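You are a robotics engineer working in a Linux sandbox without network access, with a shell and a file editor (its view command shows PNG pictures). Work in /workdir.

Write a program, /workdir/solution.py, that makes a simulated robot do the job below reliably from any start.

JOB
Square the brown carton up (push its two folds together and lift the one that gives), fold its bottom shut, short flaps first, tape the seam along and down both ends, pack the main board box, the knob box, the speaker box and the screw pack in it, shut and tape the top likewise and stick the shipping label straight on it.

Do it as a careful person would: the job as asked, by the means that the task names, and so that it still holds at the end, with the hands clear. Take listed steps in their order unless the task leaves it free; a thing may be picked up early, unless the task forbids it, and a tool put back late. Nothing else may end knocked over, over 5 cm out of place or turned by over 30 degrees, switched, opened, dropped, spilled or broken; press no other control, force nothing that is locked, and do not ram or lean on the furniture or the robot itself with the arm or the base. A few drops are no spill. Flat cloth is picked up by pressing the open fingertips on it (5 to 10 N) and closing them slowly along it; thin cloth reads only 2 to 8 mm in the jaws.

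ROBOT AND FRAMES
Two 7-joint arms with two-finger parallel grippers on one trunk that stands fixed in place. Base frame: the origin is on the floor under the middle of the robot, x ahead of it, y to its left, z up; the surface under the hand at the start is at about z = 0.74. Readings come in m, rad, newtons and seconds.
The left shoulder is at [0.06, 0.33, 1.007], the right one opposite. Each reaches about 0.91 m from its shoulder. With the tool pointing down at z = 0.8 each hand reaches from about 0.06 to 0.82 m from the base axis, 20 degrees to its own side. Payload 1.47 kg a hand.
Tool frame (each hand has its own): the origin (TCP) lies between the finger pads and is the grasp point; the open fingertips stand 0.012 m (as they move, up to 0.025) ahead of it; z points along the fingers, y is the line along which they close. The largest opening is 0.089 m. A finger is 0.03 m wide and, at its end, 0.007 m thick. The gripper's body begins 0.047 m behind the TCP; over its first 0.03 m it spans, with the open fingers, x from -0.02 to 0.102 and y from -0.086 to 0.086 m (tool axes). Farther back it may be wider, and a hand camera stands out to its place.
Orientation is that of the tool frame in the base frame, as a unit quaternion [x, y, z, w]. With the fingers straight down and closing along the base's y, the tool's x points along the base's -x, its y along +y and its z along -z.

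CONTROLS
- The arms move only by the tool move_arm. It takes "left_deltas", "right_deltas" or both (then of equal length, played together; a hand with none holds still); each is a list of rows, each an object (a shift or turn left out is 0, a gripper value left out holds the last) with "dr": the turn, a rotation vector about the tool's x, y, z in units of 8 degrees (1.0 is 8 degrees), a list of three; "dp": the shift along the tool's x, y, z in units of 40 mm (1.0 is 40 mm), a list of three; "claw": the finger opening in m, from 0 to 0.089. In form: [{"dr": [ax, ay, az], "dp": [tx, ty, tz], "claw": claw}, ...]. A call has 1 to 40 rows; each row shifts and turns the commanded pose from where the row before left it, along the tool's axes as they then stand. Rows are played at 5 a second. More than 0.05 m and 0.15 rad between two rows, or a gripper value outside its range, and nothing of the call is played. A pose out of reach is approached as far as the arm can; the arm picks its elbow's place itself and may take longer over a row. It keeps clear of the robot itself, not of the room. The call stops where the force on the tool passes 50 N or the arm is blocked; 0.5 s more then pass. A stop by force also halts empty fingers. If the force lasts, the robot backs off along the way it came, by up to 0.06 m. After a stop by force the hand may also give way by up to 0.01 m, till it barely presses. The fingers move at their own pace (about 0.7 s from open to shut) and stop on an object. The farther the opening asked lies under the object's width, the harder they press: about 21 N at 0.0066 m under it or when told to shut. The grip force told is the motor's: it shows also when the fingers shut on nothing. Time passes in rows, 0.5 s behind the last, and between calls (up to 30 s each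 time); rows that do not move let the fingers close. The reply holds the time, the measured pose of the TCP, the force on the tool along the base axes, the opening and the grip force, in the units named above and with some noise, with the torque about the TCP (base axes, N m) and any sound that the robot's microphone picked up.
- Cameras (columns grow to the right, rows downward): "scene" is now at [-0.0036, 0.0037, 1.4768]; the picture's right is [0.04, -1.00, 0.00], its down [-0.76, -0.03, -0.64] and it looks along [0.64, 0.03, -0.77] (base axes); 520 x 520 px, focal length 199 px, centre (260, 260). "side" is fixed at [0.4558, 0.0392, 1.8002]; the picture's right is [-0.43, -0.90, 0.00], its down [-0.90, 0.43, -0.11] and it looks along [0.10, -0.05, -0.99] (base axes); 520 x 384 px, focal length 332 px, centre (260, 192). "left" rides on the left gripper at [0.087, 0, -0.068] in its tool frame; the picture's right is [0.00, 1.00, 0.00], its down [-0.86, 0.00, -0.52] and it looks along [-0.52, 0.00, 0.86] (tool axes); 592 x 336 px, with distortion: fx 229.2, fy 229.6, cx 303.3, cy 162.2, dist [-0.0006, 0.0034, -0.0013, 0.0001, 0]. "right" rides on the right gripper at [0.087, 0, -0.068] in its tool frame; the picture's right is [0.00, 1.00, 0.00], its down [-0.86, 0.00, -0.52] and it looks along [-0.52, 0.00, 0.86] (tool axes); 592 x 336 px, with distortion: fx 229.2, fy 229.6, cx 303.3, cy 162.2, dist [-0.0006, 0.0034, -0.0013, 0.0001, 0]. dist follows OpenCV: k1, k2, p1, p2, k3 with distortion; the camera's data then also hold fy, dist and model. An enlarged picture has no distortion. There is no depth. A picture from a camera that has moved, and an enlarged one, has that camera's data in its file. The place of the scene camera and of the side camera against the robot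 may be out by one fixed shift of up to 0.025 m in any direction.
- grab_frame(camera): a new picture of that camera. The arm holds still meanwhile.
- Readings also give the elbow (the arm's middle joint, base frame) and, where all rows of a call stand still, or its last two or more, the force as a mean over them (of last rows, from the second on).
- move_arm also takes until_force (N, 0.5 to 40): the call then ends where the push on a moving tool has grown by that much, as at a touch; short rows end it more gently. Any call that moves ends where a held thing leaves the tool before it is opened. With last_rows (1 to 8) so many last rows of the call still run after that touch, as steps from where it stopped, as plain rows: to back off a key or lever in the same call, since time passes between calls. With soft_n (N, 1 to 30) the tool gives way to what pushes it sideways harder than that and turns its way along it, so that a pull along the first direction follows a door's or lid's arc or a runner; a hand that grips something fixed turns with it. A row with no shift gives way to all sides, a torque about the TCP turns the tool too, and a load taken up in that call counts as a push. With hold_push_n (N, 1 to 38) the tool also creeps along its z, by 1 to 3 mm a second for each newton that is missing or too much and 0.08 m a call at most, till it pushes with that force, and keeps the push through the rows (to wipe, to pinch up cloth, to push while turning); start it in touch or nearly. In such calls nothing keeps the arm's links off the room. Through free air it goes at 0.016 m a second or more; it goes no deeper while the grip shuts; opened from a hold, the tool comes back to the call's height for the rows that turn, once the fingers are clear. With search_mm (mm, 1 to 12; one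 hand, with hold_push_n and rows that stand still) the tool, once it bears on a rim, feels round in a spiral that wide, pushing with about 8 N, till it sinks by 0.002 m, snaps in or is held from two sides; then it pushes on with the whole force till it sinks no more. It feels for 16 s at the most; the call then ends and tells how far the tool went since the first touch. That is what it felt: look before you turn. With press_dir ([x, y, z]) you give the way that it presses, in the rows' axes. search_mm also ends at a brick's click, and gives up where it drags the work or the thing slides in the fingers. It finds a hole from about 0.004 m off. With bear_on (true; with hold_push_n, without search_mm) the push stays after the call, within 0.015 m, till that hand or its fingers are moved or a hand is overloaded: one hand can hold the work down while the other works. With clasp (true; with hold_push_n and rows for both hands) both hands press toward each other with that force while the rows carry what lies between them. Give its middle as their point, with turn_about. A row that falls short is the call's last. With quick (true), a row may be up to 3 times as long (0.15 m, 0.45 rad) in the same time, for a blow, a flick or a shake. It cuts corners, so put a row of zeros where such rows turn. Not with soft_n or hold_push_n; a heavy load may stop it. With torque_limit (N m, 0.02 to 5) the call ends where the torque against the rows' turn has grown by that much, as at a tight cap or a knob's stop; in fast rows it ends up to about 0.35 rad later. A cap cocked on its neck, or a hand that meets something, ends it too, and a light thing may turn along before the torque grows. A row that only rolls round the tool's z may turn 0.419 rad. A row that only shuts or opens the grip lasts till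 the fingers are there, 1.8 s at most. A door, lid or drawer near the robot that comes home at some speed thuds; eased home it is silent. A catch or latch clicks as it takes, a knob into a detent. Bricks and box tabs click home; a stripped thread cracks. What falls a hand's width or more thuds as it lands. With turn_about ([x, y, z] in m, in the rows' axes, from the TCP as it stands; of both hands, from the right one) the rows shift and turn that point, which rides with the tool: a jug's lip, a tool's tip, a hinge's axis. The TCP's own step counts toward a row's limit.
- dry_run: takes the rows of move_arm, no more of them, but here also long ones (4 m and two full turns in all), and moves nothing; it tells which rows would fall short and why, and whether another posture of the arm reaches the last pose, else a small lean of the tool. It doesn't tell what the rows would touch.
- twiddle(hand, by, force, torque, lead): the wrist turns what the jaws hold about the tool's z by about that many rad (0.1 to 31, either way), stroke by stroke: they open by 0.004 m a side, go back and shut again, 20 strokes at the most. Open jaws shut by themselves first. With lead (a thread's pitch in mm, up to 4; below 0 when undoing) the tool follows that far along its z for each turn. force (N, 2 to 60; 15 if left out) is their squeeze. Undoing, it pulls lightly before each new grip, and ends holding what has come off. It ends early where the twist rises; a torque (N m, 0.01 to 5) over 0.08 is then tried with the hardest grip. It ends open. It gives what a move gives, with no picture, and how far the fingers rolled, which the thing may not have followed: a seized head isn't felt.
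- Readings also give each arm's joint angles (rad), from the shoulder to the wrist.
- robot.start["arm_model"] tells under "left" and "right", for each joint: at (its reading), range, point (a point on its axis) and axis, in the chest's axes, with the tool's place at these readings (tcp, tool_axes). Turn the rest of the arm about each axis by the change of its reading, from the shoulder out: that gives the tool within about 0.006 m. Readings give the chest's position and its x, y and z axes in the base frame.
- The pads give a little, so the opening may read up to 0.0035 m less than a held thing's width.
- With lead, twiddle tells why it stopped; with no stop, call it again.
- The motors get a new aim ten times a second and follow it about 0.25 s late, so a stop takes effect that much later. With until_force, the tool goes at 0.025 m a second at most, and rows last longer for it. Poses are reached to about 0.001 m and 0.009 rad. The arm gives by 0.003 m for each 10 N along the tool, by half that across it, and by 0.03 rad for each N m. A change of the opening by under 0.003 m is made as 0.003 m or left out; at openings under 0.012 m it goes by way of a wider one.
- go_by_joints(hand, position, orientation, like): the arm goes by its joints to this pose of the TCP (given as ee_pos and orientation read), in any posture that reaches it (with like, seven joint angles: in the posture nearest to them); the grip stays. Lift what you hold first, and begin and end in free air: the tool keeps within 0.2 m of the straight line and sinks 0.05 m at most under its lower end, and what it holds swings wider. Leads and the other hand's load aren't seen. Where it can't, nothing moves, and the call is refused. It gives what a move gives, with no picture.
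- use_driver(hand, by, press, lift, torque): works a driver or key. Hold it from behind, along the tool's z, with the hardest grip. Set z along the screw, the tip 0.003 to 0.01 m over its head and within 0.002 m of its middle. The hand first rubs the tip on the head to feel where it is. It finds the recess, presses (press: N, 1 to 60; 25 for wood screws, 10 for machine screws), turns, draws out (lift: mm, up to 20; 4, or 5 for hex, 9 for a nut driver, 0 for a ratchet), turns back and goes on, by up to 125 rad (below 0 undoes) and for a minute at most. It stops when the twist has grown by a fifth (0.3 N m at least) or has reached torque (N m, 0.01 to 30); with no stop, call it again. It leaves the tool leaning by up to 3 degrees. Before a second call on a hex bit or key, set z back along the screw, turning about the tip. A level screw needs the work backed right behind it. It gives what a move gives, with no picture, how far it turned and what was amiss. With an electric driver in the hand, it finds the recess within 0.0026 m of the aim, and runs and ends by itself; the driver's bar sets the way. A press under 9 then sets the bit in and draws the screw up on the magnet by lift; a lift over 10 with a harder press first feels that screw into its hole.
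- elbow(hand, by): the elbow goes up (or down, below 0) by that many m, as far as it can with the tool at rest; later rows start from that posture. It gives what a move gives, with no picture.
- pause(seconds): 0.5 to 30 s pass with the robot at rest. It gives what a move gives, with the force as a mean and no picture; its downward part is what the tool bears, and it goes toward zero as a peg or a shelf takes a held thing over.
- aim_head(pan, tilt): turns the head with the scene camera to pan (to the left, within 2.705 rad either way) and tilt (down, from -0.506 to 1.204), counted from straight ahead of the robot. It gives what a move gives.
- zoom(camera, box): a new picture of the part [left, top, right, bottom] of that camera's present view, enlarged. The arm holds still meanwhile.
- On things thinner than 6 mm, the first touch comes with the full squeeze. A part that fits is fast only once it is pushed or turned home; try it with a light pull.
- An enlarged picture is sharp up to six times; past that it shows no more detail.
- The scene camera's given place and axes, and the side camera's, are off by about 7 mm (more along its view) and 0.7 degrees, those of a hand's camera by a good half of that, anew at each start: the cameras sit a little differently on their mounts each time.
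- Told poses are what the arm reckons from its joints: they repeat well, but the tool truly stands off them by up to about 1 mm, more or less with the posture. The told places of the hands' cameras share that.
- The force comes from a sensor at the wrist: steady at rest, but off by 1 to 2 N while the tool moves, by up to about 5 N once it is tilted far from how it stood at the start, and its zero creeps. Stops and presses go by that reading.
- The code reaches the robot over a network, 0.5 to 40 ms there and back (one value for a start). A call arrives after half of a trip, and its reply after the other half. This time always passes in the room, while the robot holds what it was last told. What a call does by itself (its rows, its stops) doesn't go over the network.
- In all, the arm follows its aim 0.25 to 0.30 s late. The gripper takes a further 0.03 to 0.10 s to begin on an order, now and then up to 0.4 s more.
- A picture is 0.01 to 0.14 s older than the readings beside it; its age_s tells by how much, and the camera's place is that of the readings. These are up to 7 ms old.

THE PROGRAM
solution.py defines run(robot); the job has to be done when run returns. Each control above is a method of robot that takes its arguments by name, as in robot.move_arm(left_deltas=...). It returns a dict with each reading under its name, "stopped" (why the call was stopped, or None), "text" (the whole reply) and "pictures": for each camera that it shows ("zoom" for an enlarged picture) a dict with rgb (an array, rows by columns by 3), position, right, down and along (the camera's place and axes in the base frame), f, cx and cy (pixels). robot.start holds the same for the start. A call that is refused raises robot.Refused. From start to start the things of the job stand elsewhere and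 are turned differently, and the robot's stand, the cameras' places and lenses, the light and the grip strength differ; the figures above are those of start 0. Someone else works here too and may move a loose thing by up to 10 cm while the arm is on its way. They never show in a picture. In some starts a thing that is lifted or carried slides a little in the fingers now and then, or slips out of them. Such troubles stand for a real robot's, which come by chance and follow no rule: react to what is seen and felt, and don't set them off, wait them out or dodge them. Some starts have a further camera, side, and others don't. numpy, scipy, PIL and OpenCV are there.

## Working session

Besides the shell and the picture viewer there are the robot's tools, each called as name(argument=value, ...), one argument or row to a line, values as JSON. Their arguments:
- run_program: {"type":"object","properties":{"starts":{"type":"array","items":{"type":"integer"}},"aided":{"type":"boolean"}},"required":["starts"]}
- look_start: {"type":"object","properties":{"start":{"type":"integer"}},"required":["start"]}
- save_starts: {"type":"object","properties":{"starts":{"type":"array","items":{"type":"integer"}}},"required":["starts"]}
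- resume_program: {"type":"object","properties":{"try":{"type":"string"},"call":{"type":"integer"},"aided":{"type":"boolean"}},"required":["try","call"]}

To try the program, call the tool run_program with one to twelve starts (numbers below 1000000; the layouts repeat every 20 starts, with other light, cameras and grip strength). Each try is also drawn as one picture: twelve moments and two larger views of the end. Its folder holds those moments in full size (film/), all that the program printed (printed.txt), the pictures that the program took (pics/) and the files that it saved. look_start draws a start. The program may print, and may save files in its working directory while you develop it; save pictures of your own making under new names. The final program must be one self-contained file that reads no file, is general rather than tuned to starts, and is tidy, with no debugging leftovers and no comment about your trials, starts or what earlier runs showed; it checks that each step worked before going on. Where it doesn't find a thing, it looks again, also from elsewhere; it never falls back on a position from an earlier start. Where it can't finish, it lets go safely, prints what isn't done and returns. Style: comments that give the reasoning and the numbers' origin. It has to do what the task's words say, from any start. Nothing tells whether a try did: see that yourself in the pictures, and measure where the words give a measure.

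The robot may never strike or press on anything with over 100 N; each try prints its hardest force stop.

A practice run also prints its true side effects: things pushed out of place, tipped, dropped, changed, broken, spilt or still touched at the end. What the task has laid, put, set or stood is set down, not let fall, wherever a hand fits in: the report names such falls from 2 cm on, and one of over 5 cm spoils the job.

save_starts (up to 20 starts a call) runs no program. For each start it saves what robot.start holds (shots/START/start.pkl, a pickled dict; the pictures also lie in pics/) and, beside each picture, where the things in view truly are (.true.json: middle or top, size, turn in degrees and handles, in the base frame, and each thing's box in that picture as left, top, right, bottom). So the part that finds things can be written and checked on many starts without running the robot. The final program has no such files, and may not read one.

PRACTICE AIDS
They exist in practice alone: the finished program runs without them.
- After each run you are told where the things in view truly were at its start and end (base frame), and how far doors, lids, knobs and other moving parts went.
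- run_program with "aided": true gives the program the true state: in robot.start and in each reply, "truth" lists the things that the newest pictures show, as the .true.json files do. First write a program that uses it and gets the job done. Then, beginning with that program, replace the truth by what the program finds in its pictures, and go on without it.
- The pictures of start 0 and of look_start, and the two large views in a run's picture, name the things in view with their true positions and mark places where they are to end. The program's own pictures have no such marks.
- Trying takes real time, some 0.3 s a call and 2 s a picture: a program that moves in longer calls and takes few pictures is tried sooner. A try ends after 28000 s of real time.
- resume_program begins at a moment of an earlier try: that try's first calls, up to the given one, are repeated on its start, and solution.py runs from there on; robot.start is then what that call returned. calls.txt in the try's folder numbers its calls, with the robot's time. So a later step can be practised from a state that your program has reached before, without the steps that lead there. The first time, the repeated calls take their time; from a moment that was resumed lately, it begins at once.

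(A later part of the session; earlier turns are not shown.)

```bash
cd /workdir/src; sed -n 1,470p p5.py
```

```text
# ---------------------------------------------------------------- hand poses at the carton

class Rim(NamedTuple):
    """A frame on the carton: m runs along the long walls, and h across them, to the right of m."""
    c: np.ndarray
    m: np.ndarray
    h: np.ndarray

    def at(self, m=0.0, h=0.0, z=0.0):
        return self.c + self.m * m + self.h * h + Z * z


def rim_of(spot, height):
    return Rim(vec(spot.x, spot.y, TABLE + height), heading(spot.yaw), heading(spot.yaw - 90))


def squeezing(rim, hand, angle, furthest=0):
    """Closed fingers on the flat carton's fold, when the end wall at the raised fold has come up by angle.

    The carton jams at its dead centre unless the fingers bear on the walls that do not turn: the left hand, which is the
    stop, on the lower one, and the right hand, leaning inward, on the upper one. Up to 32 degrees they squeeze with
    about 13 N. Then the right hand slips under its end wall and goes round that wall's hinge, and the left hand leans out
    of the way of the other end wall. Both draw the carton to the right, over the place that it has left."""
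    def by_angle(*values):
        return np.interp(angle, (32, 50, 88, 120), values)

    (c, s), slide = cs(angle), 0.073 * (1 - cs(max(angle, furthest))[0])
    if hand == 'left':
        m, z, lean = by_angle(0.107, 0.116, 0.116, 0.116), by_angle(0.0028, 0.006, 0.0105, 0.014), by_angle(12, 22, 38, 52)
    else:
        radius, lean = by_angle(0.171, 0.16, 0.16, 0.16), by_angle(-5, 35, 50, 50)
        m, z = -0.115 - radius * c, by_angle(-0.003, 0.002, 0.002, 0.002) + radius * s
    return placing((0, SIDE[hand] * 0.007, TIP), rim.at(m - slide, z=z), leaning(SIDE[hand] * rim.m, lean, rim.h))


def beside_fold(rim, hand):
    """Where a hand comes down before it squeezes, some 5 mm clear of the fold."""
    return squeezing(rim, hand, 2).shifted(rim.m * (0.016 if hand == 'left' else -0.019))


def folding(hinge, out, angle, lean, radius=0.068):
    """Closed fingers on the outside of a flap that is folded in by angle."""
    c, s = cs(angle)
    along, normal, R = Z * c - out * s, out * c + Z * s, leaning(out, lean, out)
    nearest = (box(0.015, 0.007, (0,)) @ R.T @ normal).min()
    return placing((0, 0, TIP), hinge + along * radius + normal * (0.002 - nearest), R)


def side_pinch(rim, angle):
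    """The long flap at +h, folded in by angle and held by its side edge, which leaves the space over the carton free."""
    c, s = cs(angle)
    along = Z * c - rim.h * s
    return Pose(rim.at(0.113, 0.091, -0.0015) + along * 0.068, frame(-rim.m * cs(65)[1] - along * cs(65)[0], -along))


def top_pinch(rim):
    """The upright long flap at -h, held from above."""
    return Pose(rim.at(h=-0.091, z=0.08), frame(-Z, -rim.m))


DROOP = 0.2    # a gun that has slid to its handle's end hangs so far down, so from there it is lowered by feel


def gun_grasp(shape):
    """The grasp for the gun as it lies, and its width there. Plate up, it is held behind the plate; on edge, by its roll."""
    if shape is GUN or shape is FLIPPED:
        return GUN_GRASP if shape is GUN else Pose(vec(-0.058, 0, 0.035), frame(-Z, X)), HANDLE
    nose, roll, _ = shape.rest.R[2]    # the hand comes from above, as far as the handle and the nose allow
    up = unit(vec(0.6 * min(nose, 0), np.sign(roll), 0))
    return shape.rest.then(Pose(ROLL + 0.032 * up, frame(-up, X))), 0.055


def handle_pinches(shape):
    """Ways to hold the handle that will do for dragging, the straightest first."""
    for roll, tilt in sorted(block((0, 20, -20, 35, -35), (0, 25, -25, 45), (0,))[:, :2].tolist(), key=np.linalg.norm):
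        for R in (rot(X, roll) @ leaning(-X, tilt, camera * X) for camera in (1, -1)):
            for x in (-0.065, -0.095, -0.125):
                pose = placing((0, 0, 0.01), shape.rest.carries((x, 0, 0.029)), R)
                yield pose.raised(max(0.003 - pose.carries(hand_outline(0.042))[:, 2].min(), 0))


def taping(rim, m, z, lean):
    """The gun with its roller's axis at m and z, and its handle leant from upright toward +m."""
    c, s = cs(lean)
    return placing(ROLLER, rim.at(m, z=z), np.column_stack([-Z * c - rim.m * s, Z * s - rim.m * c, -rim.h]))


def label_pinch(point, ahead, pitch, swivel):
    """Fingertips at point, one over and one under a label that runs on along ahead. The hand may swivel in its plane."""
    c, s = cs(pitch)
    return placing((0, 0, TIP), point, frame(ahead * c - Z * s, np.cross(ahead, Z)) @ rot(Y, swivel))


def peeling(spot, swivel):
    """Pinches 16 mm of the label's overhang, less if swivelled, and draws it off the feeder forward and up.
    The label is stiff. Fingers that came steeper or lower would bend it over the feeder's lip, and be pried open."""
    way = [label_pinch(spot.pose.carries((x - 0.057, 0, z + 0.075)), heading(spot.yaw), pitch, swivel) for x, z, pitch in (
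        (-0.02, 0.007, 15), (0.016 - 0.008 * abs(cs(swivel)[1]), 0.005, 15), (-0.06, 0.028, 15), (-0.08, 0.05, 20), (-0.06, 0.15, 25))]
    return [way[0].backed(0.03).raised(0.08), *way]


BESIDE = 0.036        # the leaflet shows the label on top, to one side of the seam
PAPER_THIN = 0.0003    # what jaws that hold the label read; empty ones read 0


def laying(rim, swivel):
    """The label droops, so it is lowered on an arc about the place for its far edge. Then the fingers draw out."""
    arc = [label_pinch(rim.at(-0.057 + 0.097 * cs(angle)[0], BESIDE, 0.0035 + 0.097 * cs(angle)[1]), -rim.m, pitch, swivel)
           for angle, pitch in ((36, 20), (28, 20), (20, 26), (13, 33), (8, 40))]
    return [arc[0].raised(0.04), *arc,
            arc[-1].shifted(rim.m * 0.036 + Z * 0.01), arc[-1].shifted(rim.m * 0.05 + rim.h * 0.15 + Z * 0.1)]


def rubbing(rim, m, h=BESIDE, z=0.028):
    return placing((0, 0, TIP), rim.at(m, h, z), leaning(unit(-rim.h - rim.m), 25, -rim.h))


def grasps(shape, tilts):
    """Ways to hold an item across its width, as the tool's poses in its frame. The fingers end 4 mm over the table."""
    alongs = (0, -0.012, 0.012) if shape.size[0] > 0.06 else (0,)
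    for tilt in tilts:
        for turn in np.arange(0, 360, max(shape.period, 30)):
            for along in alongs:
                point = heading(turn) * along + Z * (0.015 + 0.012 * abs(cs(tilt)[1]))
                yield placing((0, 0, 0.012), point, leaning(heading(turn), tilt, heading(turn)))


HANDY = Spot(0.5, 0.2, 0)    # here the left hand takes things most easily
SPARE = 0.012    # the jaws open so much wider than a thing; the hands' cameras place it to 3 mm

# The hand fits only into the middle of the carton, its camera along the seam. So each item goes in there, at this
# m and h, and the long ones are then pushed aside to the last h. That puts all four side by side on the floor.
SLOTS = {'main board box': (-0.051, -0.008, -0.058), 'knob box': (0.051, -0.008, -0.063),
         'speaker box': (-0.036, 0.011, None), 'screw pack': (0.036, 0.011, None)}
INSIDE, OVER = vec(LONG, WIDE) - 0.004, 0.197    # lifted by OVER from the floor, an item passes over the flaps


# ---------------------------------------------------------------- the job

class Job:
    """Every step looks first and checks last, and can be begun again after let_go."""

    def __init__(self, robot):
        self.bot = Bot(robot)
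        self.scene = Scene(self.bot)
        self.height = UPENDED    # of the rim that is uppermost
        self.across = self.along = None       # the carton's two work spots
        self.gun_home = self.gun_rest = None  # where the gun was found, and where it waits meanwhile
        self.rolled, self.packed, self.labelled = set(), set(), False
        self.bumps = Counter()    # how often the fingers have met something beside a thing
        self.swivel = 0    # of the hand that holds the label

    def steps(self):
        closing = [('fold the short flaps of the %s in', self.fold_short_flaps),
                   ('fold one long flap of the %s in', self.fold_far_flap),
                   ('turn the seam of the %s toward the robot', lambda: self.swing(self.along)),
                   ('fold the other long flap of the %s in', self.fold_last_flap),
                   ('tape the %s', self.tape)]
        return [('find the things', self.look_round),
                ('make room', self.make_room),
                ('square the carton up', self.square_up),
                ('stand it on its head', self.tip_up),
                *[(what % 'bottom', step) for what, step in closing],
                ('put the tape gun down', lambda: self.put_gun(self.gun_rest)),
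                ('turn the carton over', self.turn_over),
                *[('pack the ' + name, lambda name=name: self.pack(name)) for name in SLOTS],
                *[(what % 'top', step) for what, step in closing],
                ('put the tape gun back', lambda: self.put_gun(self.gun_home)),
                ('peel the label off', self.peel_label),
                ('lay the label on', self.lay_label),
                ('rub the label down', self.rub_label)]

    def look_round(self):
        """The work spots lie where both arms work well, far enough from the table's edge to carry the carton, and
        far enough from the label feeder for the left hand to come down between them. For taping, the seam is turned
        so that the right shoulder comes between the gun's handle and the right wrist."""
        self.scene.survey()
        self.gun_home = self.gun_rest = self.scene.spots['gun']
        edge = next(x for x in np.arange(0.1, 0.6, 0.005) if self.scene.margin((x, -0.15)) > 0)
        feeder = self.scene.spots['label'].pose.carries(LABEL.corners)
        x = max(0.5, edge + 0.11)
        self.across = Spot(max(0.47, edge + 0.075), -0.135, 90)
        y = max(min([-0.165, *feeder[feeder[:, 0] < x + 0.12, 1] - 0.275]), -0.2)
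        self.along = Spot(x, y, np.interp(y, (-0.2, -0.165), (181, 184)))

    # ------------------------------------------------------------ taking and setting down

    def room(self, name, at, width):
        """How near the hand comes to other things when it goes down on this one."""
        return gap(hand_outline(width + SPARE), [at.backed(0.13), at], self.bot.obstacles(name)) - 0.005 * self.bumps[name]

    def roomy_grasps(self, name, tilts):
        """The grasps of an item that leave the fingers 3 mm or more, the tight ones last; each with the hand's pose."""
        shape, pose = self.scene.shapes[name], self.scene.spots[name].pose
        rooms = [(self.room(name, pose.then(grasp), shape.size[1]), grasp) for grasp in grasps(shape, tilts)]
        return [(grasp, pose.then(grasp)) for room, grasp in sorted(rooms, key=lambda pair: -min(pair[0], 0.007)) if room > 0.003]

    def slides(self, name, distances, turns, margin):
        """The spots on the table that a thing can be slid to without meeting another."""
        corners, spot, others = self.scene.shapes[name].corners, self.scene.spots[name], self.bot.obstacles(name)
        least = min(gap(corners, [spot.pose], others) - 0.002, 0.01)
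        ends = [Spot(*(spot.pose.p + heading(way) * far)[:2], spot.yaw + turn)
                for far, turn, way in product(distances, turns, range(0, 360, 30))]
        return [end for end in ends if self.scene.margin(end) > margin and gap(corners, [spot.pose, end.pose], others) > least]

    def take(self, hand, name, grasp, width, way=()):
        """Grips a thing on the table and lifts it, after a last look with the hand's camera."""
        bot, scene = self.bot, self.scene
        shape, spot = scene.shapes[name], scene.spots[name]
        bot.reach(hand, spot.pose.then(grasp).backed(0.13), spot.pose.then(grasp), *way)
        bot.grip(hand, 0.089)
        bot.move(**{hand: spot.pose.then(grasp).backed(0.05)}, step=0.025)
        expect(scene.look(name, shape, spot, 0.02, hand, 10), 'the %s is not where it was' % name)
        if shape.period < 30:
            scene.note(name, shape, scene.spots[name]._replace(yaw=spot.yaw))
        expect(scene.spots[name].matches(spot, 0.012, 10), 'the %s has been moved' % name)
        self.lift(hand, name, grasp, width, width + SPARE)

    def lift(self, hand, name, grasp, width, opening):
        bot, scene = self.bot, self.scene
        at = scene.spots[name].pose.then(grasp)
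        bot.sync(hand)
        bot.move(**{hand: at.backed(0.045)}, claw=opening, rest=3)
        bot.touch(hand, at, 6)
        if np.linalg.norm(bot.pose(hand).p - at.p) > 0.004:
            self.bumps[name] += 1
            raise Stuck('the fingers met something at the ' + name)
        expect(abs(bot.grip(hand, 0) - width) < 0.005, 'the fingers missed the ' + name)
        bot.held[hand] = Hold(name, grasp, width, scene.shapes[name].corners)
        del bot.solids[name]
        swerve = max([0 * X] + [0.02 * heading(a) for a in range(0, 360, 45)],    # from under the label's overhang
                     key=lambda by: min(gap(bot.outline(hand), [at.raised(0.04).shifted(by)], bot.solids['label']), 0.008))
        bot.move(**{hand: [at.raised(0.01), at.raised(0.035).shifted(swerve), at.raised(0.1).shifted(swerve)]}, step=0.015)

    def set_down(self, hand, spot, floor=0.0, over=0.1, slowly=0.025, stack=0.03):
        """Lowers what the hand holds till it stands, no higher than stack over the floor, lets go and backs off."""
        bot, scene = self.bot, self.scene
        name, grasp, width, *_ = bot.held[hand]
        at = spot.pose.raised(floor).then(grasp)
        bot.reach(hand, at.raised(over), at)
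        bot.move(**{hand: at.raised(slowly)}, step=0.02, rest=1)
        bot.touch(hand, at.raised(-0.012), 8)    # enough to right a thing that has turned in the jaws
        high = bot.pose(hand).p[2] - at.p[2]
        if name == 'gun' and high > 0.03:    # a hanging nose jams on the table unless the hand draws back
            at = at.shifted(-heading(spot.yaw) * high / 2)
            if not bot.touch(hand, at.raised(high / 2), 12):
                bot.touch(hand, at.raised(-0.012), 8)
        if bot.pose(hand).p[2] - at.p[2] > stack:
            bot.move(**{hand: at.raised(over)}, step=0.02)
            raise Stuck('the %s came down on something' % name)
        del bot.held[hand]
        scene.note(name, scene.shapes[name], spot)
        bot.grip(hand, width + 0.01)
        bot.sync(hand)
        bot.leave(**{hand: Z * 0.032 if floor else -0.1 * at.R[:, 2]})

    def gun_lies(self, spot):
        self.scene.locate('gun')
        return self.scene.shapes['gun'] is GUN and self.scene.spots['gun'].matches(spot, 0.025, 15)

    def put_gun(self, spot):
        if 'gun' in self.scene.fallen:    # it may have knocked the carton along
            self.scene.locate('carton', turn=45)
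        if 'right' in self.bot.held or not self.gun_lies(spot):
            self.move_gun(spot)

    def move_gun(self, goal):
        """Lays the gun down at goal, plate down, however it lies now."""
        bot, scene = self.bot, self.scene
        for _ in range(4):
            if 'right' in bot.held:
                break
            shape, spot = scene.shapes['gun'], scene.spots['gun']
            grasp, width = gun_grasp(shape)
            if self.gun_lack(spot) > 0.012:
                self.drag_gun()
            elif width > HANDLE:
                self.lay_gun_flat(goal)
            else:
                self.take('right', 'gun', grasp, width, [goal.pose.then(grasp).raised(0.1)])
        expect('right' in bot.held, 'the gun cannot be taken')
        self.set_down('right', goal, over=DROOP, slowly=DROOP)
        if scene.shapes['gun'] is FLIPPED:
            self.turn_gun_over()
            self.set_down('right', goal, over=DROOP, slowly=DROOP)
        bot.park('right')
        expect(self.gun_lies(goal), 'the gun does not lie where it should')

    def gun_lack(self, spot):
        """How much room and reach the right hand would lack to take the gun from this spot with ease."""
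        grasp, width = gun_grasp(self.scene.shapes['gun'])
        at = spot.pose.then(grasp)
        return max(0.012 - self.room('gun', at, width), 0) + np.linalg.norm(self.bot.arms['right'].pull(at.backed(0.4).p, 0.685))

    def refind_gun(self, spot):
        self.scene.note('gun', self.scene.shapes['gun'], spot)
        self.scene.fallen.add('gun')
        self.bot.park('right')
        self.scene.locate('gun')

    def lay_gun_flat(self, near):
        """Lifts a gun that stands on edge, and lets it go well past its balance, so that it sinks onto its plate."""
        bot, scene = self.bot, self.scene
        rest, (grasp, width) = scene.shapes['gun'].rest, gun_grasp(scene.shapes['gun'])
        R = rot(X, math.copysign(42, rest.R[2, 1]))
        tilted = Pose(-Z * (GUN.corners @ R.T)[:, 2].min(), R)
        start, laid, others = scene.spots['gun'], tilted.then(rest.inverse()).then(grasp), bot.obstacles('gun')
        outline = np.vstack([hand_outline(width + 0.01), laid.inverse().then(tilted).carries(GUN.corners)])
        for spot in (Spot(near.x - dx, near.y - dy, start.yaw + turn) for turn in (0, 45, -45, 90, -90, 135, -135)
                     for dx in (0, 0.06) for dy in (0, 0.06)):
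            at, to = start.pose.then(grasp), spot.pose.then(laid)
            way = [at.backed(0.13), at, at.raised(0.1), to.raised(0.1), to, to.backed(0.1)]
            if (min(map(scene.margin, spot.pose.carries(GUN.corners))) > -0.03 and gap(GUN.corners, [spot.pose], others) > 0.03
                    and gap(outline, way[2:5], others) > min(gap(outline, way[2:3], others) - 0.003, 0.02)
                    and bot.is_easy('right', way)):
                break
        else:
            raise Stuck('there is no room to lay the gun down')
        bot.reach('right', *way)
        self.lift('right', 'gun', grasp, width, 0.089)
        bot.held['right'], scene.shapes['gun'] = Hold('gun', laid, width, tilted.carries(GUN.corners)), GUN
        scene.fallen.add('gun')
        self.set_down('right', spot)
        self.refind_gun(spot)

    def drag_gun(self):
        """Pinches the handle from wherever the hand fits, and slides the gun to a better place."""
        bot, scene = self.bot, self.scene
        shape, spot, others = scene.shapes['gun'], scene.spots['gun'], bot.obstacles('gun')
        hand, ends = hand_outline(0.042), self.slides('gun', (0.04, 0.08, 0.12, 0.18), (0, 30, -30), 0.08)
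        pinches = [pinch for pinch in handle_pinches(shape) if gap(hand, [spot.pose.then(pinch)], bot.solids['gun'][1:]) > 0]
        for end in sorted(ends, key=self.gun_lack)[:10]:
            for at, to in ((spot.pose.then(pinch), end.pose.then(pinch)) for pinch in pinches):
                way = [at.backed(0.1), at, to, to.backed(0.1)]
                if gap(hand, way, others) > 0.005 and bot.is_easy('right', way):
                    print('drag', np.round(spot, 3), np.round(end, 3), self.gun_lack(end), spot.pose.inverse().then(at))
                    bot.reach('right', *way)
                    bot.move(right=at.backed(0.05), claw=0.042, rest=3)
                    bot.touch('right', at, 6)
                    bot.grip('right', 0)
                    bot.move(right=to, step=0.01, turn=0.06)
                    bot.grip('right', 0.042)
                    bot.sync('right')
                    bot.move(right=way[-1], step=0.02)
                    return self.refind_gun(end)
        raise Stuck('the gun cannot be got at')

    def turn_gun_over(self):
        """The right hand holds the gun up, nose down. The left one takes the handle's end and rolls it half a turn,
        and the right one takes it back. This is done to the left of the carton, where the left arm reaches so high."""
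        bot, scene = self.bot, self.scene
        grasp, left = gun_grasp(FLIPPED)[0], heading(75)
        hanging = [placing((-0.04, 0, 0.029), vec(self.across.x, 0.17, 1.11), frame(rot(Z, -turn) @ left, -Z))
                   for turn in (0, 90, 180)]
        ends = [gun.then(Pose(vec(-0.135, 0, 0.029), frame(X, Z))) for gun in hanging]
        before, after = hanging[0].then(FLIP.inverse()).then(grasp), hanging[-1].then(GUN_GRASP)
        beside = after.shifted(Z * 0.17 - Y * 0.5)
        way = [Pose(vec(0.45, -0.52, 1.05), frame(-Z, heading(-30))),
               beside.shifted(-0.1 * Y).then(Pose(0 * X, rot(Y, -45))), beside, after.raised(0.17)]
        self.take('right', 'gun', grasp, HANDLE, way + [before])
        bot.move(right=way + [before])
        bot.reach('left', ends[0].shifted(left * 0.08), *ends)
        bot.grip('left', 0.06)
        bot.move(left=ends[0], step=0.01, rest=2)
        expect(abs(bot.grip('left', 0) - HANDLE) < 0.005, 'the left hand missed the gun')
        hold = bot.held.pop('right')
        bot.held['left'] = hold._replace(grasp=FLIP.then(hanging[0].inverse()).then(ends[0]))
        bot.grip('right', 0.06)
        bot.move(right=after.backed(0.09), step=0.02)
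        bot.move(left=ends[1:])
        bot.move(right=after, step=0.01, rest=2)
        expect(abs(bot.grip('right', 0) - HANDLE) < 0.005, 'the right hand missed the gun')
        del bot.held['left']
        bot.held['right'], scene.shapes['gun'] = Hold('gun', GUN_GRASP, HANDLE, GUN.corners), GUN
        bot.grip('left', 0.06)
        bot.leave(left=left * 0.1)
        bot.park('left')
        bot.move(right=way[::-1])

    def let_go(self, keep=()):
        """Puts back what the hands hold, and takes them out of the way."""
        bot, scene = self.bot, self.scene
        bot.sync(*HANDS)
        for hand in HANDS * 2:
            try:
                if hand not in bot.held and rows_between(bot.pose(hand), PARK[hand], 0.01, 0.05) > 1:
                    bot.grip(hand, min(bot.opening(hand) + 0.008, 0.089))
                    bot.give_way(hand, -0.03 * bot.pose(hand).R[:, 2])
                bot.give_way(hand, Z * np.clip(TABLE + 0.3 - bot.pose(hand).p[2], 0, 0.22))
                if hand in bot.held and bot.held[hand].name not in keep:
                    name = bot.held[hand].name
                    over = DROOP if name == 'gun' else 0.1
                    scene.fallen.add(name)
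                    self.set_down(hand, scene.spots[name], over=over, slowly=over, stack=0.09)
                bot.park(hand)
            except (Stuck, bot.robot.Refused) as trouble:
                print('The %s hand could not get clear: %s' % (hand, trouble))
                bot.sync(hand)
        while bot.lost:
            name, pose = bot.lost.popitem()
            if name in FALLEN:
                scene.note(name, scene.shapes[name], spot_of(pose))
                scene.fallen.add(name)

    # ------------------------------------------------------------ making room

    def squeeze_room(self, hand, u, solids):
        """How near a hand comes to the solids when it squares the carton, working u off the fold's middle."""
        rim = rim_of(self.scene.spots['carton'], 0)
        rim = rim._replace(c=rim.at(h=u))
        first = beside_fold(rim, hand)
        return gap(hand_outline(0), [first.raised(0.1), first] + [squeezing(rim, hand, a) for a in range(10, 121, 10)], solids)

    def squeeze_place(self):
        solids = self.bot.obstacles('carton')
        return max((0, -0.015, 0.015, -0.03, 0.03),
                   key=lambda u: min([0.012] + [self.squeeze_room(hand, u, solids) for hand in HANDS]))

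    def hinders(self, shape, spot):
        """Whether a thing at this spot would be in the way of squaring the carton or of the work on it."""
        zone = Solid(Spot(self.along.x + 0.04, self.along.y, 0), (0.46, 0.36, 0.1))
        if zone.distance(spot.pose.carries(shape.corners)).min() < 0:
            return True
        flat = self.scene.shapes['carton'] is FLAT
        return flat and min(self.squeeze_room(hand, self.squeeze_place(), shape.solids(spot)) for hand in HANDS) < 0.006

    def make_room(self):
        scene = self.scene
        scene.locate('carton', turn=45)
        for name in ITEMS:
            scene.locate(name)
            if self.hinders(scene.shapes[name], scene.spots[name]):
                self.move_aside(name)
        scene.locate('gun')
        if self.hinders(scene.shapes['gun'], scene.spots['gun']):
            aside = [self.gun_home._replace(y=self.gun_home.y - dy) for dy in np.arange(0.03, 0.16, 0.01)]
            self.gun_rest = next((s for s in aside if not self.hinders(GUN, s._replace(y=s.y + 0.01))), aside[-1])
            self.move_gun(self.gun_rest)

    def move_aside(self, name):
        """Moves an item to a free spot. If it is hemmed in or far away, it is first drawn out."""
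        for _ in range(3):
            if self.shift(name):
                return
            self.draw_out(name)
        raise Stuck('the %s cannot be taken' % name)

    def shift(self, name):
        """Sets an item on a free spot that the left hand reaches with ease, if there is a way to take it."""
        bot, shape, spot = self.bot, self.scene.shapes[name], self.scene.spots[name]
        width, others = shape.size[1], bot.obstacles(name)
        places = sorted(block(np.arange(0.3, 0.7, 0.02), np.arange(0.08, 0.42, 0.02), (0,)), key=HANDY.gap)
        free = [s for p in places for s in (Spot(*p[:2], yaw) for yaw in (0, 90, 180, 270))
                if self.scene.margin(s) > shape.size[0] / 2 + 0.015 and gap(shape.corners, [s.pose], others) > 0.03]
        free = [s for s in free[:60] if not self.hinders(shape, s)]
        for grasp, at in self.roomy_grasps(name, (0, 15, -15, 28, -28, 40, -40)):
            for hand in (hand for hand in HANDS if bot.is_easy(hand, [at.backed(0.13), at])):
                for target, to in ((target, target.pose.then(grasp)) for target in free[:12]):
                    way = [at.raised(0.1), to.raised(0.1), to, to.backed(0.1)]
                    if self.room(name, to, width) > 0.01 and bot.is_easy(hand, [at.backed(0.13), at] + way, 3):
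                        self.take(hand, name, grasp, width, way)
                        self.set_down(hand, target)
                        bot.park(hand)
                        return True
        return False

    def draw_out(self, name):
        """Presses closed fingers on an item's top, and slides it to where it has more room and is nearer."""
        bot, scene = self.bot, self.scene
```

```bash
cd /workdir/src; sed -n 470,990p p5.py; cat p6.py
```

```text
        bot, scene = self.bot, self.scene
        shape, spot, others = scene.shapes[name], scene.spots[name], bot.obstacles(name)
        top = spot.pose.carries(Z * shape.size[2])
        for end in sorted(self.slides(name, (0.04, 0.07, 0.1), (0,), 0.04),
                          key=lambda end: HANDY.gap(end) - 10 * min(gap(shape.corners, [end.pose], others), 0.05))[:8]:
            by = end.pose.p - spot.pose.p
            for lean, camera, hand in product((0, 20, 40), range(0, 360, 90), HANDS):
                at = placing((0, 0, TIP), top, rot(np.cross(Z, by), lean) @ frame(-Z, heading(camera)))
                way = [at.backed(0.1), at, at.shifted(by), at.shifted(by).raised(0.1)]
                if gap(hand_outline(0), way, others) > 0.005 and bot.is_easy(hand, way):
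                    bot.reach(hand, *way)
                    bot.move(**{hand: at.backed(0.02)}, step=0.02, claw=0, rest=3)
                    if bot.touch(hand, at.raised(-0.012), 3):
                        bot.press(hand, 5, by)
                    bot.leave(**{hand: Z * 0.1})
                    bot.park(hand)
                    return scene.locate(name)
        raise Stuck('the %s cannot be got at' % name)

    # ------------------------------------------------------------ moving the carton

    def approach(self, **paths):
        """Brings the hands to the starts of their paths, and makes sure that the carton has not been moved meanwhile."""
        spot = self.scene.spots['carton']
        for hand, path in paths.items():
            self.bot.reach(hand, *path)
        if not self.scene.stands('carton'):
            self.bot.park(*paths)
            self.scene.locate('carton', turn=45)
            expect(self.scene.spots['carton'].matches(spot, 0.004, 2), 'the carton has been moved')
            for hand, path in paths.items():
                self.bot.reach(hand, *path)

    def see_carton(self, shut=False, hands=HANDS):
        self.scene.locate('carton', standing(self.height, shut), hands=hands, turn=45)
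        return rim_of(self.scene.spots['carton'], self.height)

    def square_up(self):
        if self.scene.shapes['carton'] is FLAT:
            self.make_room()
            self.push_folds()
        expect(abs(self.lean_of_tube()) < 8, 'the carton does not stay square')

    def lean_of_tube(self, around=None):
        tube = self.scene.locate('carton', TUBE, around, 0.05, (), 20)
        return math.degrees(math.asin(tube.R[:, 2] @ tube.R[:, 0]))

    def push_folds(self):
        """Pushes the folds together and lifts the one that gives.

        Card springs back by half at first and less the longer it is held, so the walls are held at 135 degrees
        till they stay square."""
        bot, spot, sunk = self.bot, self.scene.spots['carton'], {}
        middle = rim_of(spot, 0)
        rim = middle._replace(c=middle.at(h=self.squeeze_place()))

        def way(*angles):
            return {h: [squeezing(rim, h, angle).raised(sunk.get(h, 0)) for angle in angles] for h in HANDS}

        beside = {hand: beside_fold(rim, hand) for hand in HANDS}
        self.approach(**{h: [beside[h].raised(0.1), beside[h]] + path for h, path in way(32, 50, 88, 120).items()})
        bot.move(**{h: beside[h].raised(0.04) for h in HANDS}, claw=0, rest=3)
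        for hand in HANDS:    # the folds are only 7 mm thick, so the table's height is felt
            bot.touch(hand, beside[hand].raised(-0.01), 4)
            sunk[hand] = bot.pose(hand).p[2] - beside[hand].p[2] + (0.0004 if hand == 'left' else 0.002)
            print('sunk', hand, sunk[hand])
            expect(sunk[hand] < 0.0035, 'a finger did not get down beside the fold')
        bot.move(**{h: beside[h].raised(sunk[h]) for h in HANDS}, rest=3)
        zero = self.squeeze(rim.m)
        bot.move(**way(2), step=0.002, rest=3)
        bite = self.squeeze(rim.m) - zero
        bot.move(**way(5, 8, 12, 16, 20, 26, 32), step=0.003, rest=3)
        print('bite', bite, self.squeeze(rim.m) - zero)
        if not 6 < self.squeeze(rim.m) - zero < bite + 4:    # a carton that tilts in one piece presses back harder
            bot.move(**way(26, 20, 12, 2), step=0.005)
            bot.move(**beside, step=0.005)
            raise Stuck('the fold does not give')
        bot.move(**way(38, 44, *range(50, 121, 10)), step=0.006, turn=0.06)
        arc, hold = [squeezing(rim, 'right', angle, 120) for angle in range(120, 49, -10)], 10
        for _ in range(4):
            bot.call('pause', seconds=hold)
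            bot.move(right=arc, step=0.008)
            bot.call('pause', seconds=2)
            lean = self.lean_of_tube(Spot(*middle.at(-0.13)[:2], spot.yaw))
            print('lean', lean)
            if lean > -2:
                break
            hold = min(-0.8 * lean, 15)
            bot.move(right=arc[::-1], step=0.008)
        bot.leave(left=rim.m * 0.02 + Z * 0.04, right=Z * 0.04)
        bot.leave(left=rim.m * 0.02 + Z * 0.18, right=Z * 0.08)

    def squeeze(self, across):
        """The force between the hands; across points from the right one to the left."""
        return (self.bot.force('left') - self.bot.force('right')) @ across / 2

    def carry(self, hold, across, goal, height):
        """Clasps the carton between the half-open fingers of both hands, and stands it at goal with its rim at height.

        hold(hand, share, lift, out) is a hand's pose at a share of the way, out from the wall along across."""
        bot, shares = self.bot, np.linspace(0, 1, 19)

        def both(*how):
            return {hand: hold(hand, *how) for hand in HANDS}

        self.approach(**{h: [hold(h, 0, 0.12, 0.045), hold(h, 0, 0, 0.02)] + [hold(h, t, 0.04, 0) for t in shares[::2]]
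                         + [hold(h, 1, 0, 0), hold(h, 1, 0.1, 0.04)] for h in HANDS})
        bot.move(**both(0, 0.11, 0.04), claw=0.06, rest=2)
        bot.move(**both(0, 0, 0.015), step=0.02, rest=3)
        zero = self.squeeze(across)
        for out in np.arange(0.003, -0.0111, -0.002):
            bot.move(**both(0, 0, out), step=0.003, rest=3)
            if self.squeeze(across) - zero > 7.5:
                break
        print('squeeze', out, self.squeeze(across) - zero)
        expect(self.squeeze(across) - zero > 5, 'the hands do not meet the carton')
        bot.move(**both(0, 0.04, out), step=0.008)
        way = {h: [hold(h, t, 0.04, out) for t in shares] for h in HANDS}
        try:
            bot.move(**{h: way[h] + [hold(h, 1, 0.01, out)] for h in HANDS}, step=0.012, turn=0.09)
        except Stuck:    # back the way it came, rather than let it fall
            last = np.argmin([rows_between(pose, bot.pose('left'), 0.001, 0.01) for pose in way['left']])
            bot.move(**{h: way[h][last::-1] + [hold(h, 0, 0, out)] for h in HANDS}, step=0.012, turn=0.09)
            raise
        self.height = height
        self.scene.note('carton', standing(height), goal)
        bot.move(**both(1, -0.001, out), step=0.003, rest=2)
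        bot.move(**both(1, 0, 0.03), step=0.005)
        bot.sync(*HANDS)
        bot.move(**both(1, 0.1, 0.04))

    def tip_up(self):
        """Tips the lying carton onto its top flaps, which brings the bottom flaps up."""
        def hold(hand, share, lift, out):
            m, (c, s) = heading(start.yaw + (self.across.yaw - start.yaw) * share), cs(90 * share)
            centre = middle + (self.across.pose.p - middle) * share
            centre[2] = TABLE + lift + WIDE * c + (END - 0.001) * s
            R = rot(m, 90 * share - 30) @ leaning(SIDE[hand] * m, 45, SIDE[hand] * m)
            return placing((-0.015, 0, fingertip(0.06)), centre + SIDE[hand] * m * (LONG + out), R)

        if self.scene.shapes['carton'] is TUBE:
            middle, start = self.scene.locate('carton', turn=45).carries((0, 0, WIDE)), self.scene.spots['carton']
            self.carry(hold, heading(start.yaw), self.across, UPENDED)
        self.see_carton()

    def turn_over(self):
        """Rolls the carton half a turn between the hands. They lean from 30 degrees up to 30 down on the way,
        so that they come from above at both ends, and bear on whichever edge of the fingertips leads."""
        def hold(hand, share, lift, out):
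            (c, s), outward, lean = cs(180 * share), SIDE[hand] * rim.h, 30 - 60 * share
            height = lift + LONG * s + (0.112 * c if c > 0 else -0.0795 * c)
            roll, edge = rot(rim.h, -180 * share), math.copysign(0.015, lean)
            point = vec(spot.x, spot.y, TABLE + height) + roll @ (outward * (WIDE + out) + Z * edge)
            return placing((-edge, 0, fingertip(0.06)), point, roll @ frame(-outward * cs(lean)[0] - Z * cs(lean)[1], -Z))

        if self.height == UPENDED:
            rim, spot = self.see_carton(shut=True), self.scene.spots['carton']
            self.carry(hold, rim.h, spot, UPRIGHT)
        rim = self.see_carton()
        expect(self.taped(rim, (LONG,), (-0.085, -0.075)), "the tape's end is not at the carton's foot")

    def bring_back(self):
        """Carries the folded carton back to its work spot if it has been moved."""
        def hold(hand, share, lift, out):
            rim = rim_of(spot.toward(self.along, share), self.height - WALL / 2 + lift)
            return placing((0.015, 0, fingertip(0.06)), rim.at(h=SIDE[hand] * (WIDE + out)), leaning(SIDE[hand] * rim.h, 60, Z))

        rim, spot = self.see_carton(), self.scene.spots['carton']
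        if not spot.matches(self.along, 0.016, 4):
            self.carry(hold, rim.h, self.along, self.height)
            self.bot.park(*HANDS)
            rim = self.see_carton()
        return rim

    def swing(self, goal):
        """Takes the carton by the top of a long flap and turns it to the goal."""
        bot = self.bot
        self.see_carton()
        spot = self.scene.spots['carton']
        if spot.matches(goal, 0.012, 4):
            return
        way = [top_pinch(rim_of(spot.toward(goal, t), self.height)) for t in np.linspace(0, 1, 8)]
        bot.park('left')
        self.approach(right=[way[0].raised(0.07)] + way + [way[-1].raised(0.07)])
        bot.grip('right', 0.06)
        bot.move(right=way[0], step=0.015)
        bot.grip('right', 0)
        bot.move(right=[pose.raised(0.002) for pose in way] + way[-1:], step=0.01, turn=0.06, rest=2)
        bot.grip('right', 0.04)
        bot.sync('right')
        bot.leave(right=Z * 0.07)
        self.scene.note('carton', standing(self.height), goal)
        self.see_carton()
        expect(self.scene.spots['carton'].matches(goal, 0.012, 4), 'the carton did not follow the hand')

    # ------------------------------------------------------------ closing

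    def fold_short_flaps(self):
        """Folds both at once, so that their pushes cancel. Held well past level, they stay low."""
        bot = self.bot
        self.swing(self.across)
        rim = rim_of(self.scene.spots['carton'], self.height)

        def way(*angles):
            return {h: [folding(rim.at(SIDE[h] * 0.115), SIDE[h] * rim.m, a, 40 - min(a, 90) / 4) for a in angles] for h in HANDS}

        self.approach(**{h: [path[0].raised(0.07)] + path for h, path in way(-20, 30, 80, 118).items()})
        bot.move(**{h: [path[0].raised(0.06), path[0]] for h, path in way(-20).items()}, step=0.015, claw=0, rest=3)
        zero = {h: bot.force(h) for h in HANDS}
        bot.move(**way(*range(-10, 111, 10), 118), step=0.01, rest=3)
        pushes = [np.linalg.norm(bot.force(h) - zero[h]) for h in HANDS]
        print('pushes', pushes)
        bot.call('pause', seconds=10)
        bot.move(**way(100, 80, 60, 40), step=0.01)
        bot.leave(left=Z * 0.08, right=Z * 0.08)
        expect(min(pushes) > 2, 'a short flap was not felt')

    def fold_far_flap(self):
        """The short flaps stand up a little and would catch the long one, so the right hand holds both down."""
        bot = self.bot
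        self.swing(self.across)
        rim = rim_of(self.scene.spots['carton'], self.height)
        pin = placing((-0.015, 0, 0.014), rim.at(h=-0.005, z=-0.003), leaning(-rim.h, 15, rim.h))
        pinch, ready = side_pinch(rim, 0), side_pinch(rim, 0).shifted(rim.m * 0.05)
        bot.park('right')
        self.approach(left=[ready.raised(0.1), ready] + [side_pinch(rim, a) for a in (0, 40, 75)],
                      right=[pin.raised(0.13), pin])
        bot.grip('right', 0.085)
        bot.move(left=[ready, pinch], step=0.015, claw=0.04)
        bot.grip('left', 0)
        bot.move(right=pin.raised(0.045), step=0.02, rest=3)
        zero = bot.force('right')
        bot.move(right=pin, step=0.008, rest=3)
        print('pin', bot.force('right') - zero)
        expect(1.2 < (bot.force('right') - zero)[2] < 25, 'the short flaps are not where they should be')
        bot.move(left=[side_pinch(rim, a) for a in range(5, 46, 5)], step=0.006)
        bot.leave(right=Z * 0.13 - rim.h * 0.03)
        bot.move(left=[side_pinch(rim, a) for a in range(50, 76, 5)], step=0.006)
        bot.call('pause', seconds=6)
        bot.move(left=[side_pinch(rim, a) for a in range(70, 44, -5)], step=0.006)
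        bot.grip('left', 0.03)
        bot.leave(left=rim.m * 0.06)
        bot.leave(left=Z * 0.08)

    def fold_last_flap(self):
        """The left hand pins its flap, and with it the carton, while the right hand folds the other."""
        bot = self.bot
        self.swing(self.along)
        rim = rim_of(self.scene.spots['carton'], self.height)

        def way(hand, *angles):
            return [folding(rim.at(h=SIDE[hand] * 0.091), SIDE[hand] * rim.h, a, 25, 0.069 - 0.003 * SIDE[hand]) for a in angles]

        first = {'left': way('left', 25)[0], 'right': way('right', -15)[0]}
        self.approach(**{h: [first[h].raised(0.07), first[h]] + way(h, 60, 94) for h in HANDS})
        bot.move(**{h: [first[h].raised(0.06), first[h]] for h in HANDS}, step=0.015, claw=0)
        bot.move(left=way('left', *range(34, 95, 10)), step=0.006)
        bot.press('left', 14)
        print('left', bot.pose('left').p[2] - way('left', 90)[0].p[2])
        expect(bot.pose('left').p[2] - way('left', 90)[0].p[2] < 0.008, 'a long flap does not go down')
        bot.move(right=way('right', *range(-6, 95, 10)), step=0.008, rest=3)
        print('right', bot.pose('right').p[2] - way('right', 90)[0].p[2], bot.force('right'))
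        bot.call('pause', seconds=6)
        bot.sync('left')
        bot.move(**{h: way(h, 80, 65, 50, 35) for h in HANDS}, step=0.01)
        bot.leave(left=Z * 0.06, right=Z * 0.06)

    def tape(self):
        self.bot.park('right')
        self.put_gun(self.gun_rest)    # it may have fallen or been moved
        if self.height not in self.rolled:
            self.pin_and_roll()
        rim = self.see_carton(shut=True)
        self.rolled.remove(self.height)    # a strip that fails the check gets another one over it
        expect(self.taped(rim, np.linspace(-0.11, 0.11, 12), (0.002,)), 'the tape does not cover the seam')
        expect(self.taped(rim, (LONG,), (-0.012, -0.022, -0.032)), 'the tape does not run down the near end')

    def pin_and_roll(self):
        """The left hand holds both long flaps down at the near end, and the right one comes from the far end."""
        bot, rim = self.bot, self.bring_back()
        seam = placing((0.015, 0, fingertip(0.07)), rim.at(0.09, z=0.005), leaning(rim.m, 12, rim.m))
        self.approach(left=[seam.raised(0.1), seam, self.side_pin(rim).raised(0.02)])
        bot.grip('left', 0.07)
        bot.move(left=seam, step=0.01)
        bot.press('left', 14)
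        print('seam', bot.pose('left').p[2] - seam.p[2])
        expect(bot.pose('left').p[2] - seam.p[2] < 0.005, 'the flaps do not lie flat')
        rim = self.see_carton(shut=True, hands=())
        self.take('right', 'gun', GUN_GRASP, HANDLE)
        try:
            self.run_gun(rim)
        except Stuck:    # the gun comes off while the carton is still held
            bot.sync('right')
            bot.give_way('right', Z * 0.1)
            raise
        bot.sync('left')
        bot.leave(left=Z * 0.1)
        bot.park('left')

    def taped(self, rim, ms, zs):
        """Whether the head sees tape on both sides of the seam's line there. It is redder than the card, even in glare."""
        points = np.array([[rim.at(m, h, z) for h in (-0.05, -0.008, 0.008, 0.05)] for m in ms for z in zs])
        view = self.scene.view('scene', rim.at() + box(0.15, 0.15, 0.1))
        red = sample(view.colours, view.project(points))[..., 0]
        print('taped', (red[:, 1:3].min(1) - np.median(red[:, ::3])).round(2))
        return (red[:, 1:3] - np.median(red[:, ::3]) > 0.25 * (ORANGE - BROWN)[0]).all()

    @staticmethod
    def side_pin(rim):
        """Closed fingers on the left flap, clear of the gun's way."""
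        R = leaning(rim.h, 35, rim.m)
        return placing((0, -0.007 * np.sign(R[2, 1]), TIP), rim.at(0.03, 0.068, 0.002), R)

    def run_gun(self, rim):
        """Rolls up the far end, along the seam and down the near end. Tape sticks where the roller bears with 3 N.

        At the far end the gun leans as little as the leaflet behind it allows, since its side plate would meet the rim.
        It stays near upright while the left hand is ahead of it. For the near end it leans 57 degrees: with less the
        side plate meets the rim again, with more the handle comes near the robot."""
        bot, corners = self.bot, self.bot.held['right'].corners

        def tool(m, z, lean):
            return taping(rim, m, z, lean).then(GUN_GRASP)

        low, far = next((w for w in ((-0.062, 9), (-0.05, 13))
                         if gap(corners, [taping(rim, -0.142, *w)], bot.solids['leaflet']) > 0.01), (-0.04, 16))
        # The gun is stood up low over the free part of the table, and comes in from the side.
        aside = [tool(-0.1, 0.045 - self.height, 57).shifted(-0.27 * rim.h), tool(-0.125, low, far).shifted(-0.2 * rim.h),
                 tool(-0.142, low, far).shifted(-0.14 * rim.h)]
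        back = [tool(0.19, 0.03, 8), tool(0, 0.03, 30).shifted(-0.2 * rim.h), aside[0]]
        bot.reach('right', *aside, tool(-0.13, low, far), tool(-0.117, 0.012, far),
                  tool(-0.04, 0.012, 0), tool(0.13, 0.012, 57), tool(0.125, -0.065, 57), tool(0.24, -0.06, 8), *back)
        bot.move(right=aside[1:], rest=5)
        zero = bot.force('right')
        expect(not self.scene.gun_has_slid(), 'the gun has slid in the fingers')
        bot.sync('right')

        def bear(face, want, lean, m, z, tries=3):
            """Rolls on to m and z, and from there in or out till the roller bears on the face with about want."""
            normal = vec(face @ rim.m, face[2])
            # Hand and grip give about 1 mm for each N across the gun, and far less along it.
            give = 0.0003 + 0.0005 * (normal @ vec(-cs(lean)[0], cs(lean)[1])) ** 2
            for _ in range(tries):
                bot.move(right=tool(m, z, lean), step=0.005, turn=0.05, rest=3)
                force = (bot.force('right') - zero) @ face
                print('   roll', np.round((m, z, lean), 4), round(force, 1))
                m, z = vec(m, z) + normal * np.clip(force - want, -3.5, 3.5) * give
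                if 0.7 * want < force < 1.5 * want:
                    break
            expect(2 < force < 20, 'the roller does not bear on the carton as it should')
            expect(bot.opening('right') < HANDLE + 0.004, 'the gun has caught on the carton')
            return m, z

        bot.move(right=tool(-0.142, low, far), step=0.02)
        bot.heard, m = '', -0.133
        for z in np.linspace(low, -0.004, 5):
            m, _ = bear(-rim.m, 5, far, m, z, 8 if z == low else 3)
        # The upright gun is too stiff to be lifted by the corner, so it is led clear over it.
        bot.move(right=[tool(m, 0.017, far), tool(-0.114, 0.017, far)], step=0.005)
        z = 0.011
        for m, lean in ((-0.111, far), (-0.075, far / 2), (-0.04, 0), (0, 14), (0.04, 28), (0.08, 43), (0.108, 55)):
            _, z = bear(Z, 7, lean, m, z - 0.001 * (m >= 0), 7)
            if lean == 0:    # from here on the tape holds the flaps, and the left hand makes way
                pin = self.side_pin(rim)
                bot.sync('left')
                bot.leave(left=Z * 0.025)
                bot.grip('left', 0)
                bot.move(left=pin.raised(0.015))
                bot.move(left=pin, step=0.005)
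                bot.press('left', 18)
        # The leaning gun would spring back onto the top rather than round the corner, so it runs out past it.
        bot.move(right=[tool(m, z, 57) for m, z in ((0.122, z + 0.002), (0.139, z + 0.002), (0.137, -0.008))], step=0.005)
        m = 0.13
        for z in np.linspace(-0.01, -0.064, 5):
            m, _ = bear(rim.m, 5, 57, m, z, 8 if z > -0.02 else 3)
        self.rolled.add(self.height)
        # Drawn away and stood up, the gun brings its blade onto the tape.
        bot.move(right=[tool(m, -0.06, lean) for m, lean in ((0.14, 52), (0.16, 42), (0.2, 22), (0.22, 15), (0.245, 8))],
                 step=0.007, turn=0.06)
        bot.move(right=back)
        expect('snap' in bot.heard, 'the tape was not cut')

    # ------------------------------------------------------------ packing

    def way_in(self, name):
        """A grasp that suits both the table and the item's slot, the slot, and the hand's way there; or None."""
        shape, carton = self.scene.shapes[name], self.scene.spots['carton']
        width, place = shape.size[1], rim_of(carton, 0).at(*SLOTS[name][:2])
        for grasp, at in self.roomy_grasps(name, (0, 10, -10)):
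            for turn in np.arange(0, 360, max(shape.period, 30)):
                slot = Spot(*place[:2], carton.yaw + turn)
                to = slot.pose.raised(FLOOR).then(grasp)
                way = [at.raised(FLOOR + OVER), to.raised(OVER), to]
                spread = abs(carton.pose.inverse().then(to).carries(hand_outline(width + 0.01))).max(0)
                if (spread[:2] < INSIDE - 0.004).all() and self.bot.is_easy('left', [at.backed(0.13), at] + way):
                    return grasp, slot, way

    def pack(self, name):
        bot, scene = self.bot, self.scene
        bot.park(*HANDS)
        self.swing(self.across)
        if name in self.packed or name in scene.fallen and self.contains(name):
            bot.solids.pop(name, None)
            return
        bot.park(*HANDS)
        scene.locate(name)
        plan = self.way_in(name)
        if not plan:
            self.swing(self.across._replace(y=self.across.y - 0.08))
            bot.park('right')
            self.move_aside(name)
            self.swing(self.across)
            bot.park('right')
            plan = self.way_in(name)
        expect(plan, 'the %s cannot be taken' % name)
        (grasp, slot, way), (_, width, height) = plan, scene.shapes[name].size
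        self.take('left', name, grasp, width, way)
        bot.move(left=way[0], step=0.03)
        self.approach(left=way[1:])
        self.set_down('left', slot, FLOOR, OVER, OVER - 0.01, UPRIGHT - FLOOR - height - 0.02)
        self.packed.add(name)
        del bot.solids[name]
        if SLOTS[name][2]:
            self.push_aside(width, *SLOTS[name])
        bot.leave(left=Z * (way[1].p[2] - bot.aim['left'].p[2]))
        self.contains(name)

    def push_aside(self, width, m, h, aside):
        """Slides an item toward the long wall with closed fingers, as far as nothing is in the way.
        The hand leans so that its body stays in the middle, between the flaps."""
        bot, rim = self.bot, rim_of(self.scene.spots['carton'], FLOOR)
        start, end = (placing((0, 0, TIP), rim.at(np.sign(m) * 0.046, middle + width / 2 + reach, 0.005),
                              leaning(rim.h, lean, -np.sign(m) * rim.m))
                      for middle, reach, lean in ((h, 0.018, -7), (aside, 0.008, 4)))
        bot.grip('left', 0)
        bot.move(left=start.raised(max(bot.aim['left'].p[2] - start.p[2], 0.032)), step=0.01)
        if not bot.touch('left', start, 5):
            bot.touch('left', end, 8)
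            bot.move(left=bot.aim['left'].shifted(0.015 * rim.h), step=0.006)

    def contains(self, name):
        """Looks into the carton from above: do the things on its floor cover as much as with this item?"""
        scene, areas = self.scene, [np.prod(ITEMS[n].size[:2]) for n in list(SLOTS)[:list(SLOTS).index(name) + 1]]
        scene.overlook('left', scene.spots['carton'], 0.38)
        steps = [np.arange(-half, half, 0.002) for half in INSIDE]
        points = scene.spots['carton'].pose.carries(block(*steps, (FLOOR + 0.028,))).reshape(len(steps[0]), -1, 3)
        view = scene.view('left', points.reshape(-1, 3))
        colours = cv2.blur(sample(view.colours, view.project(points)), (3, 3))
        red, green, _ = (colours - np.median(colours, (0, 1))).transpose(2, 0, 1)    # card in the shade is only redder
        covered = cv2.morphologyEx(np.uint8(np.maximum(-red, abs(green)) > 0.2), cv2.MORPH_OPEN, np.ones((5, 5)))
        print('contains', name, covered.sum() * 0.04, sum(areas) * 1e4)
        return covered.sum() * 0.002 ** 2 > sum(areas) - 0.4 * areas[-1]

    # ------------------------------------------------------------ the label

    def peel_label(self):
        def strain(swivel):
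            way = peeling(spot, swivel)
            lack = max(0.015 - gap(hand_outline(0.034), way, bot.obstacles('label')), 0)
            return max(bot.plan('left', way + laying(rim, swivel))[1].min(), 1.2) + 200 * lack

        bot, scene = self.bot, self.scene
        if 'left' in bot.held:
            return
        scene.locate('label', turn=30)
        scene.overlook('left', scene.spots['label'])
        expect(scene.look('label', LABEL, scene.spots['label'], 0.03, 'left', 10), 'the label has been moved')
        spot, rim = scene.spots['label'], rim_of(scene.spots['carton'], UPRIGHT)
        self.swivel = min((0, 15, -15), key=strain)
        print('swivel', self.swivel, [round(strain(s), 1) for s in (0, 15, -15)])
        _, before, pinch, *pull, clear = way = peeling(spot, self.swivel)
        bot.reach('left', *way, *laying(rim, self.swivel))
        bot.move(left=before, step=0.02, claw=0.034, rest=2)
        scene.look('label', LABEL, spot, 0.12, turn=30)
        expect(scene.spots['label'].matches(spot, 0.02, 10), 'the label has been moved')
        bot.move(left=pinch, step=0.006, rest=3)
        bot.grip('left', 0)
        bot.move(left=pull, step=0.006)
        bot.move(left=clear, step=0.02)
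        expect(bot.opening('left') > PAPER_THIN / 3, 'the label stayed on the feeder')
        bot.held['left'] = Hold('label', spot.pose.inverse().then(pinch), PAPER_THIN, LABEL.parts[0], clear)

    def lay_label(self):
        """The right hand dabs the label's far end on before the left one lets go."""
        bot = self.bot
        if self.labelled:
            return
        self.peel_label()
        rim = self.see_carton(shut=True)
        _, *arc, out, away = way = laying(rim, self.swivel)
        self.approach(left=way, right=[rubbing(rim, -0.03, -0.12, 0.12), rubbing(rim, -0.025)])
        bot.grip('right', 0)
        bot.move(left=arc[:2], step=0.006)
        del bot.held['left']
        self.labelled = True
        bot.move(left=arc[2:], step=0.006, rest=2)
        bot.move(right=rubbing(rim, -0.025))
        bot.touch('right', rubbing(rim, -0.025, z=-0.01), 8)
        bot.move(left=arc[-1].raised(0.004), claw=0.008, rest=3)
        bot.move(left=out, step=0.004)
        bot.move(left=away, step=0.03)
        bot.sync('right')
        bot.leave(right=Z * 0.06)

    def rub_label(self):
        bot, scene = self.bot, self.scene
        bot.park('left')
        rim = rim_of(scene.spots['carton'], UPRIGHT)
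        bot.reach('right', rubbing(rim, 0, z=0.06), rubbing(rim, 0))
        bot.grip('right', 0)
        for m in (0, 0.025, 0.045, -0.045):
            bot.move(right=rubbing(rim, m))
            expect(bot.touch('right', rubbing(rim, m, z=-0.01), 8), 'the fingers do not meet the carton')
            bot.leave(right=Z * 0.02)
        bot.leave(right=Z * 0.08)
        bot.park('right')
        rim, yaw = self.see_carton(shut=True), scene.spots['carton'].yaw
        meant = Spot(*rim.at(h=BESIDE)[:2], yaw)
        pose, share = scene.view_of(STUCK_LABEL, meant, 0.03).fit(STUCK_LABEL, meant.pose)
        print('label', moved_by(meant.pose.inverse().then(pose)), share)
        expect(share > 0.5 and spot_of(pose).matches(meant, 0.02, 5), 'the label does not lie straight on the carton')


def run(robot):
    job = Job(robot)
    steps = job.steps()
    for done, (what, step) in enumerate(steps):
        for _ in range(5):
            try:
                step()
                break
            except (Stuck, robot.Refused) as trouble:
                print('Trouble trying to %s: %s' % (what, trouble))
                job.let_go(keep=('label',))
        else:
            job.let_go()
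            print('Not done: ' + '; '.join(what for what, _ in steps[done:]))
            return
    print('The carton is packed, taped and labelled.')
```

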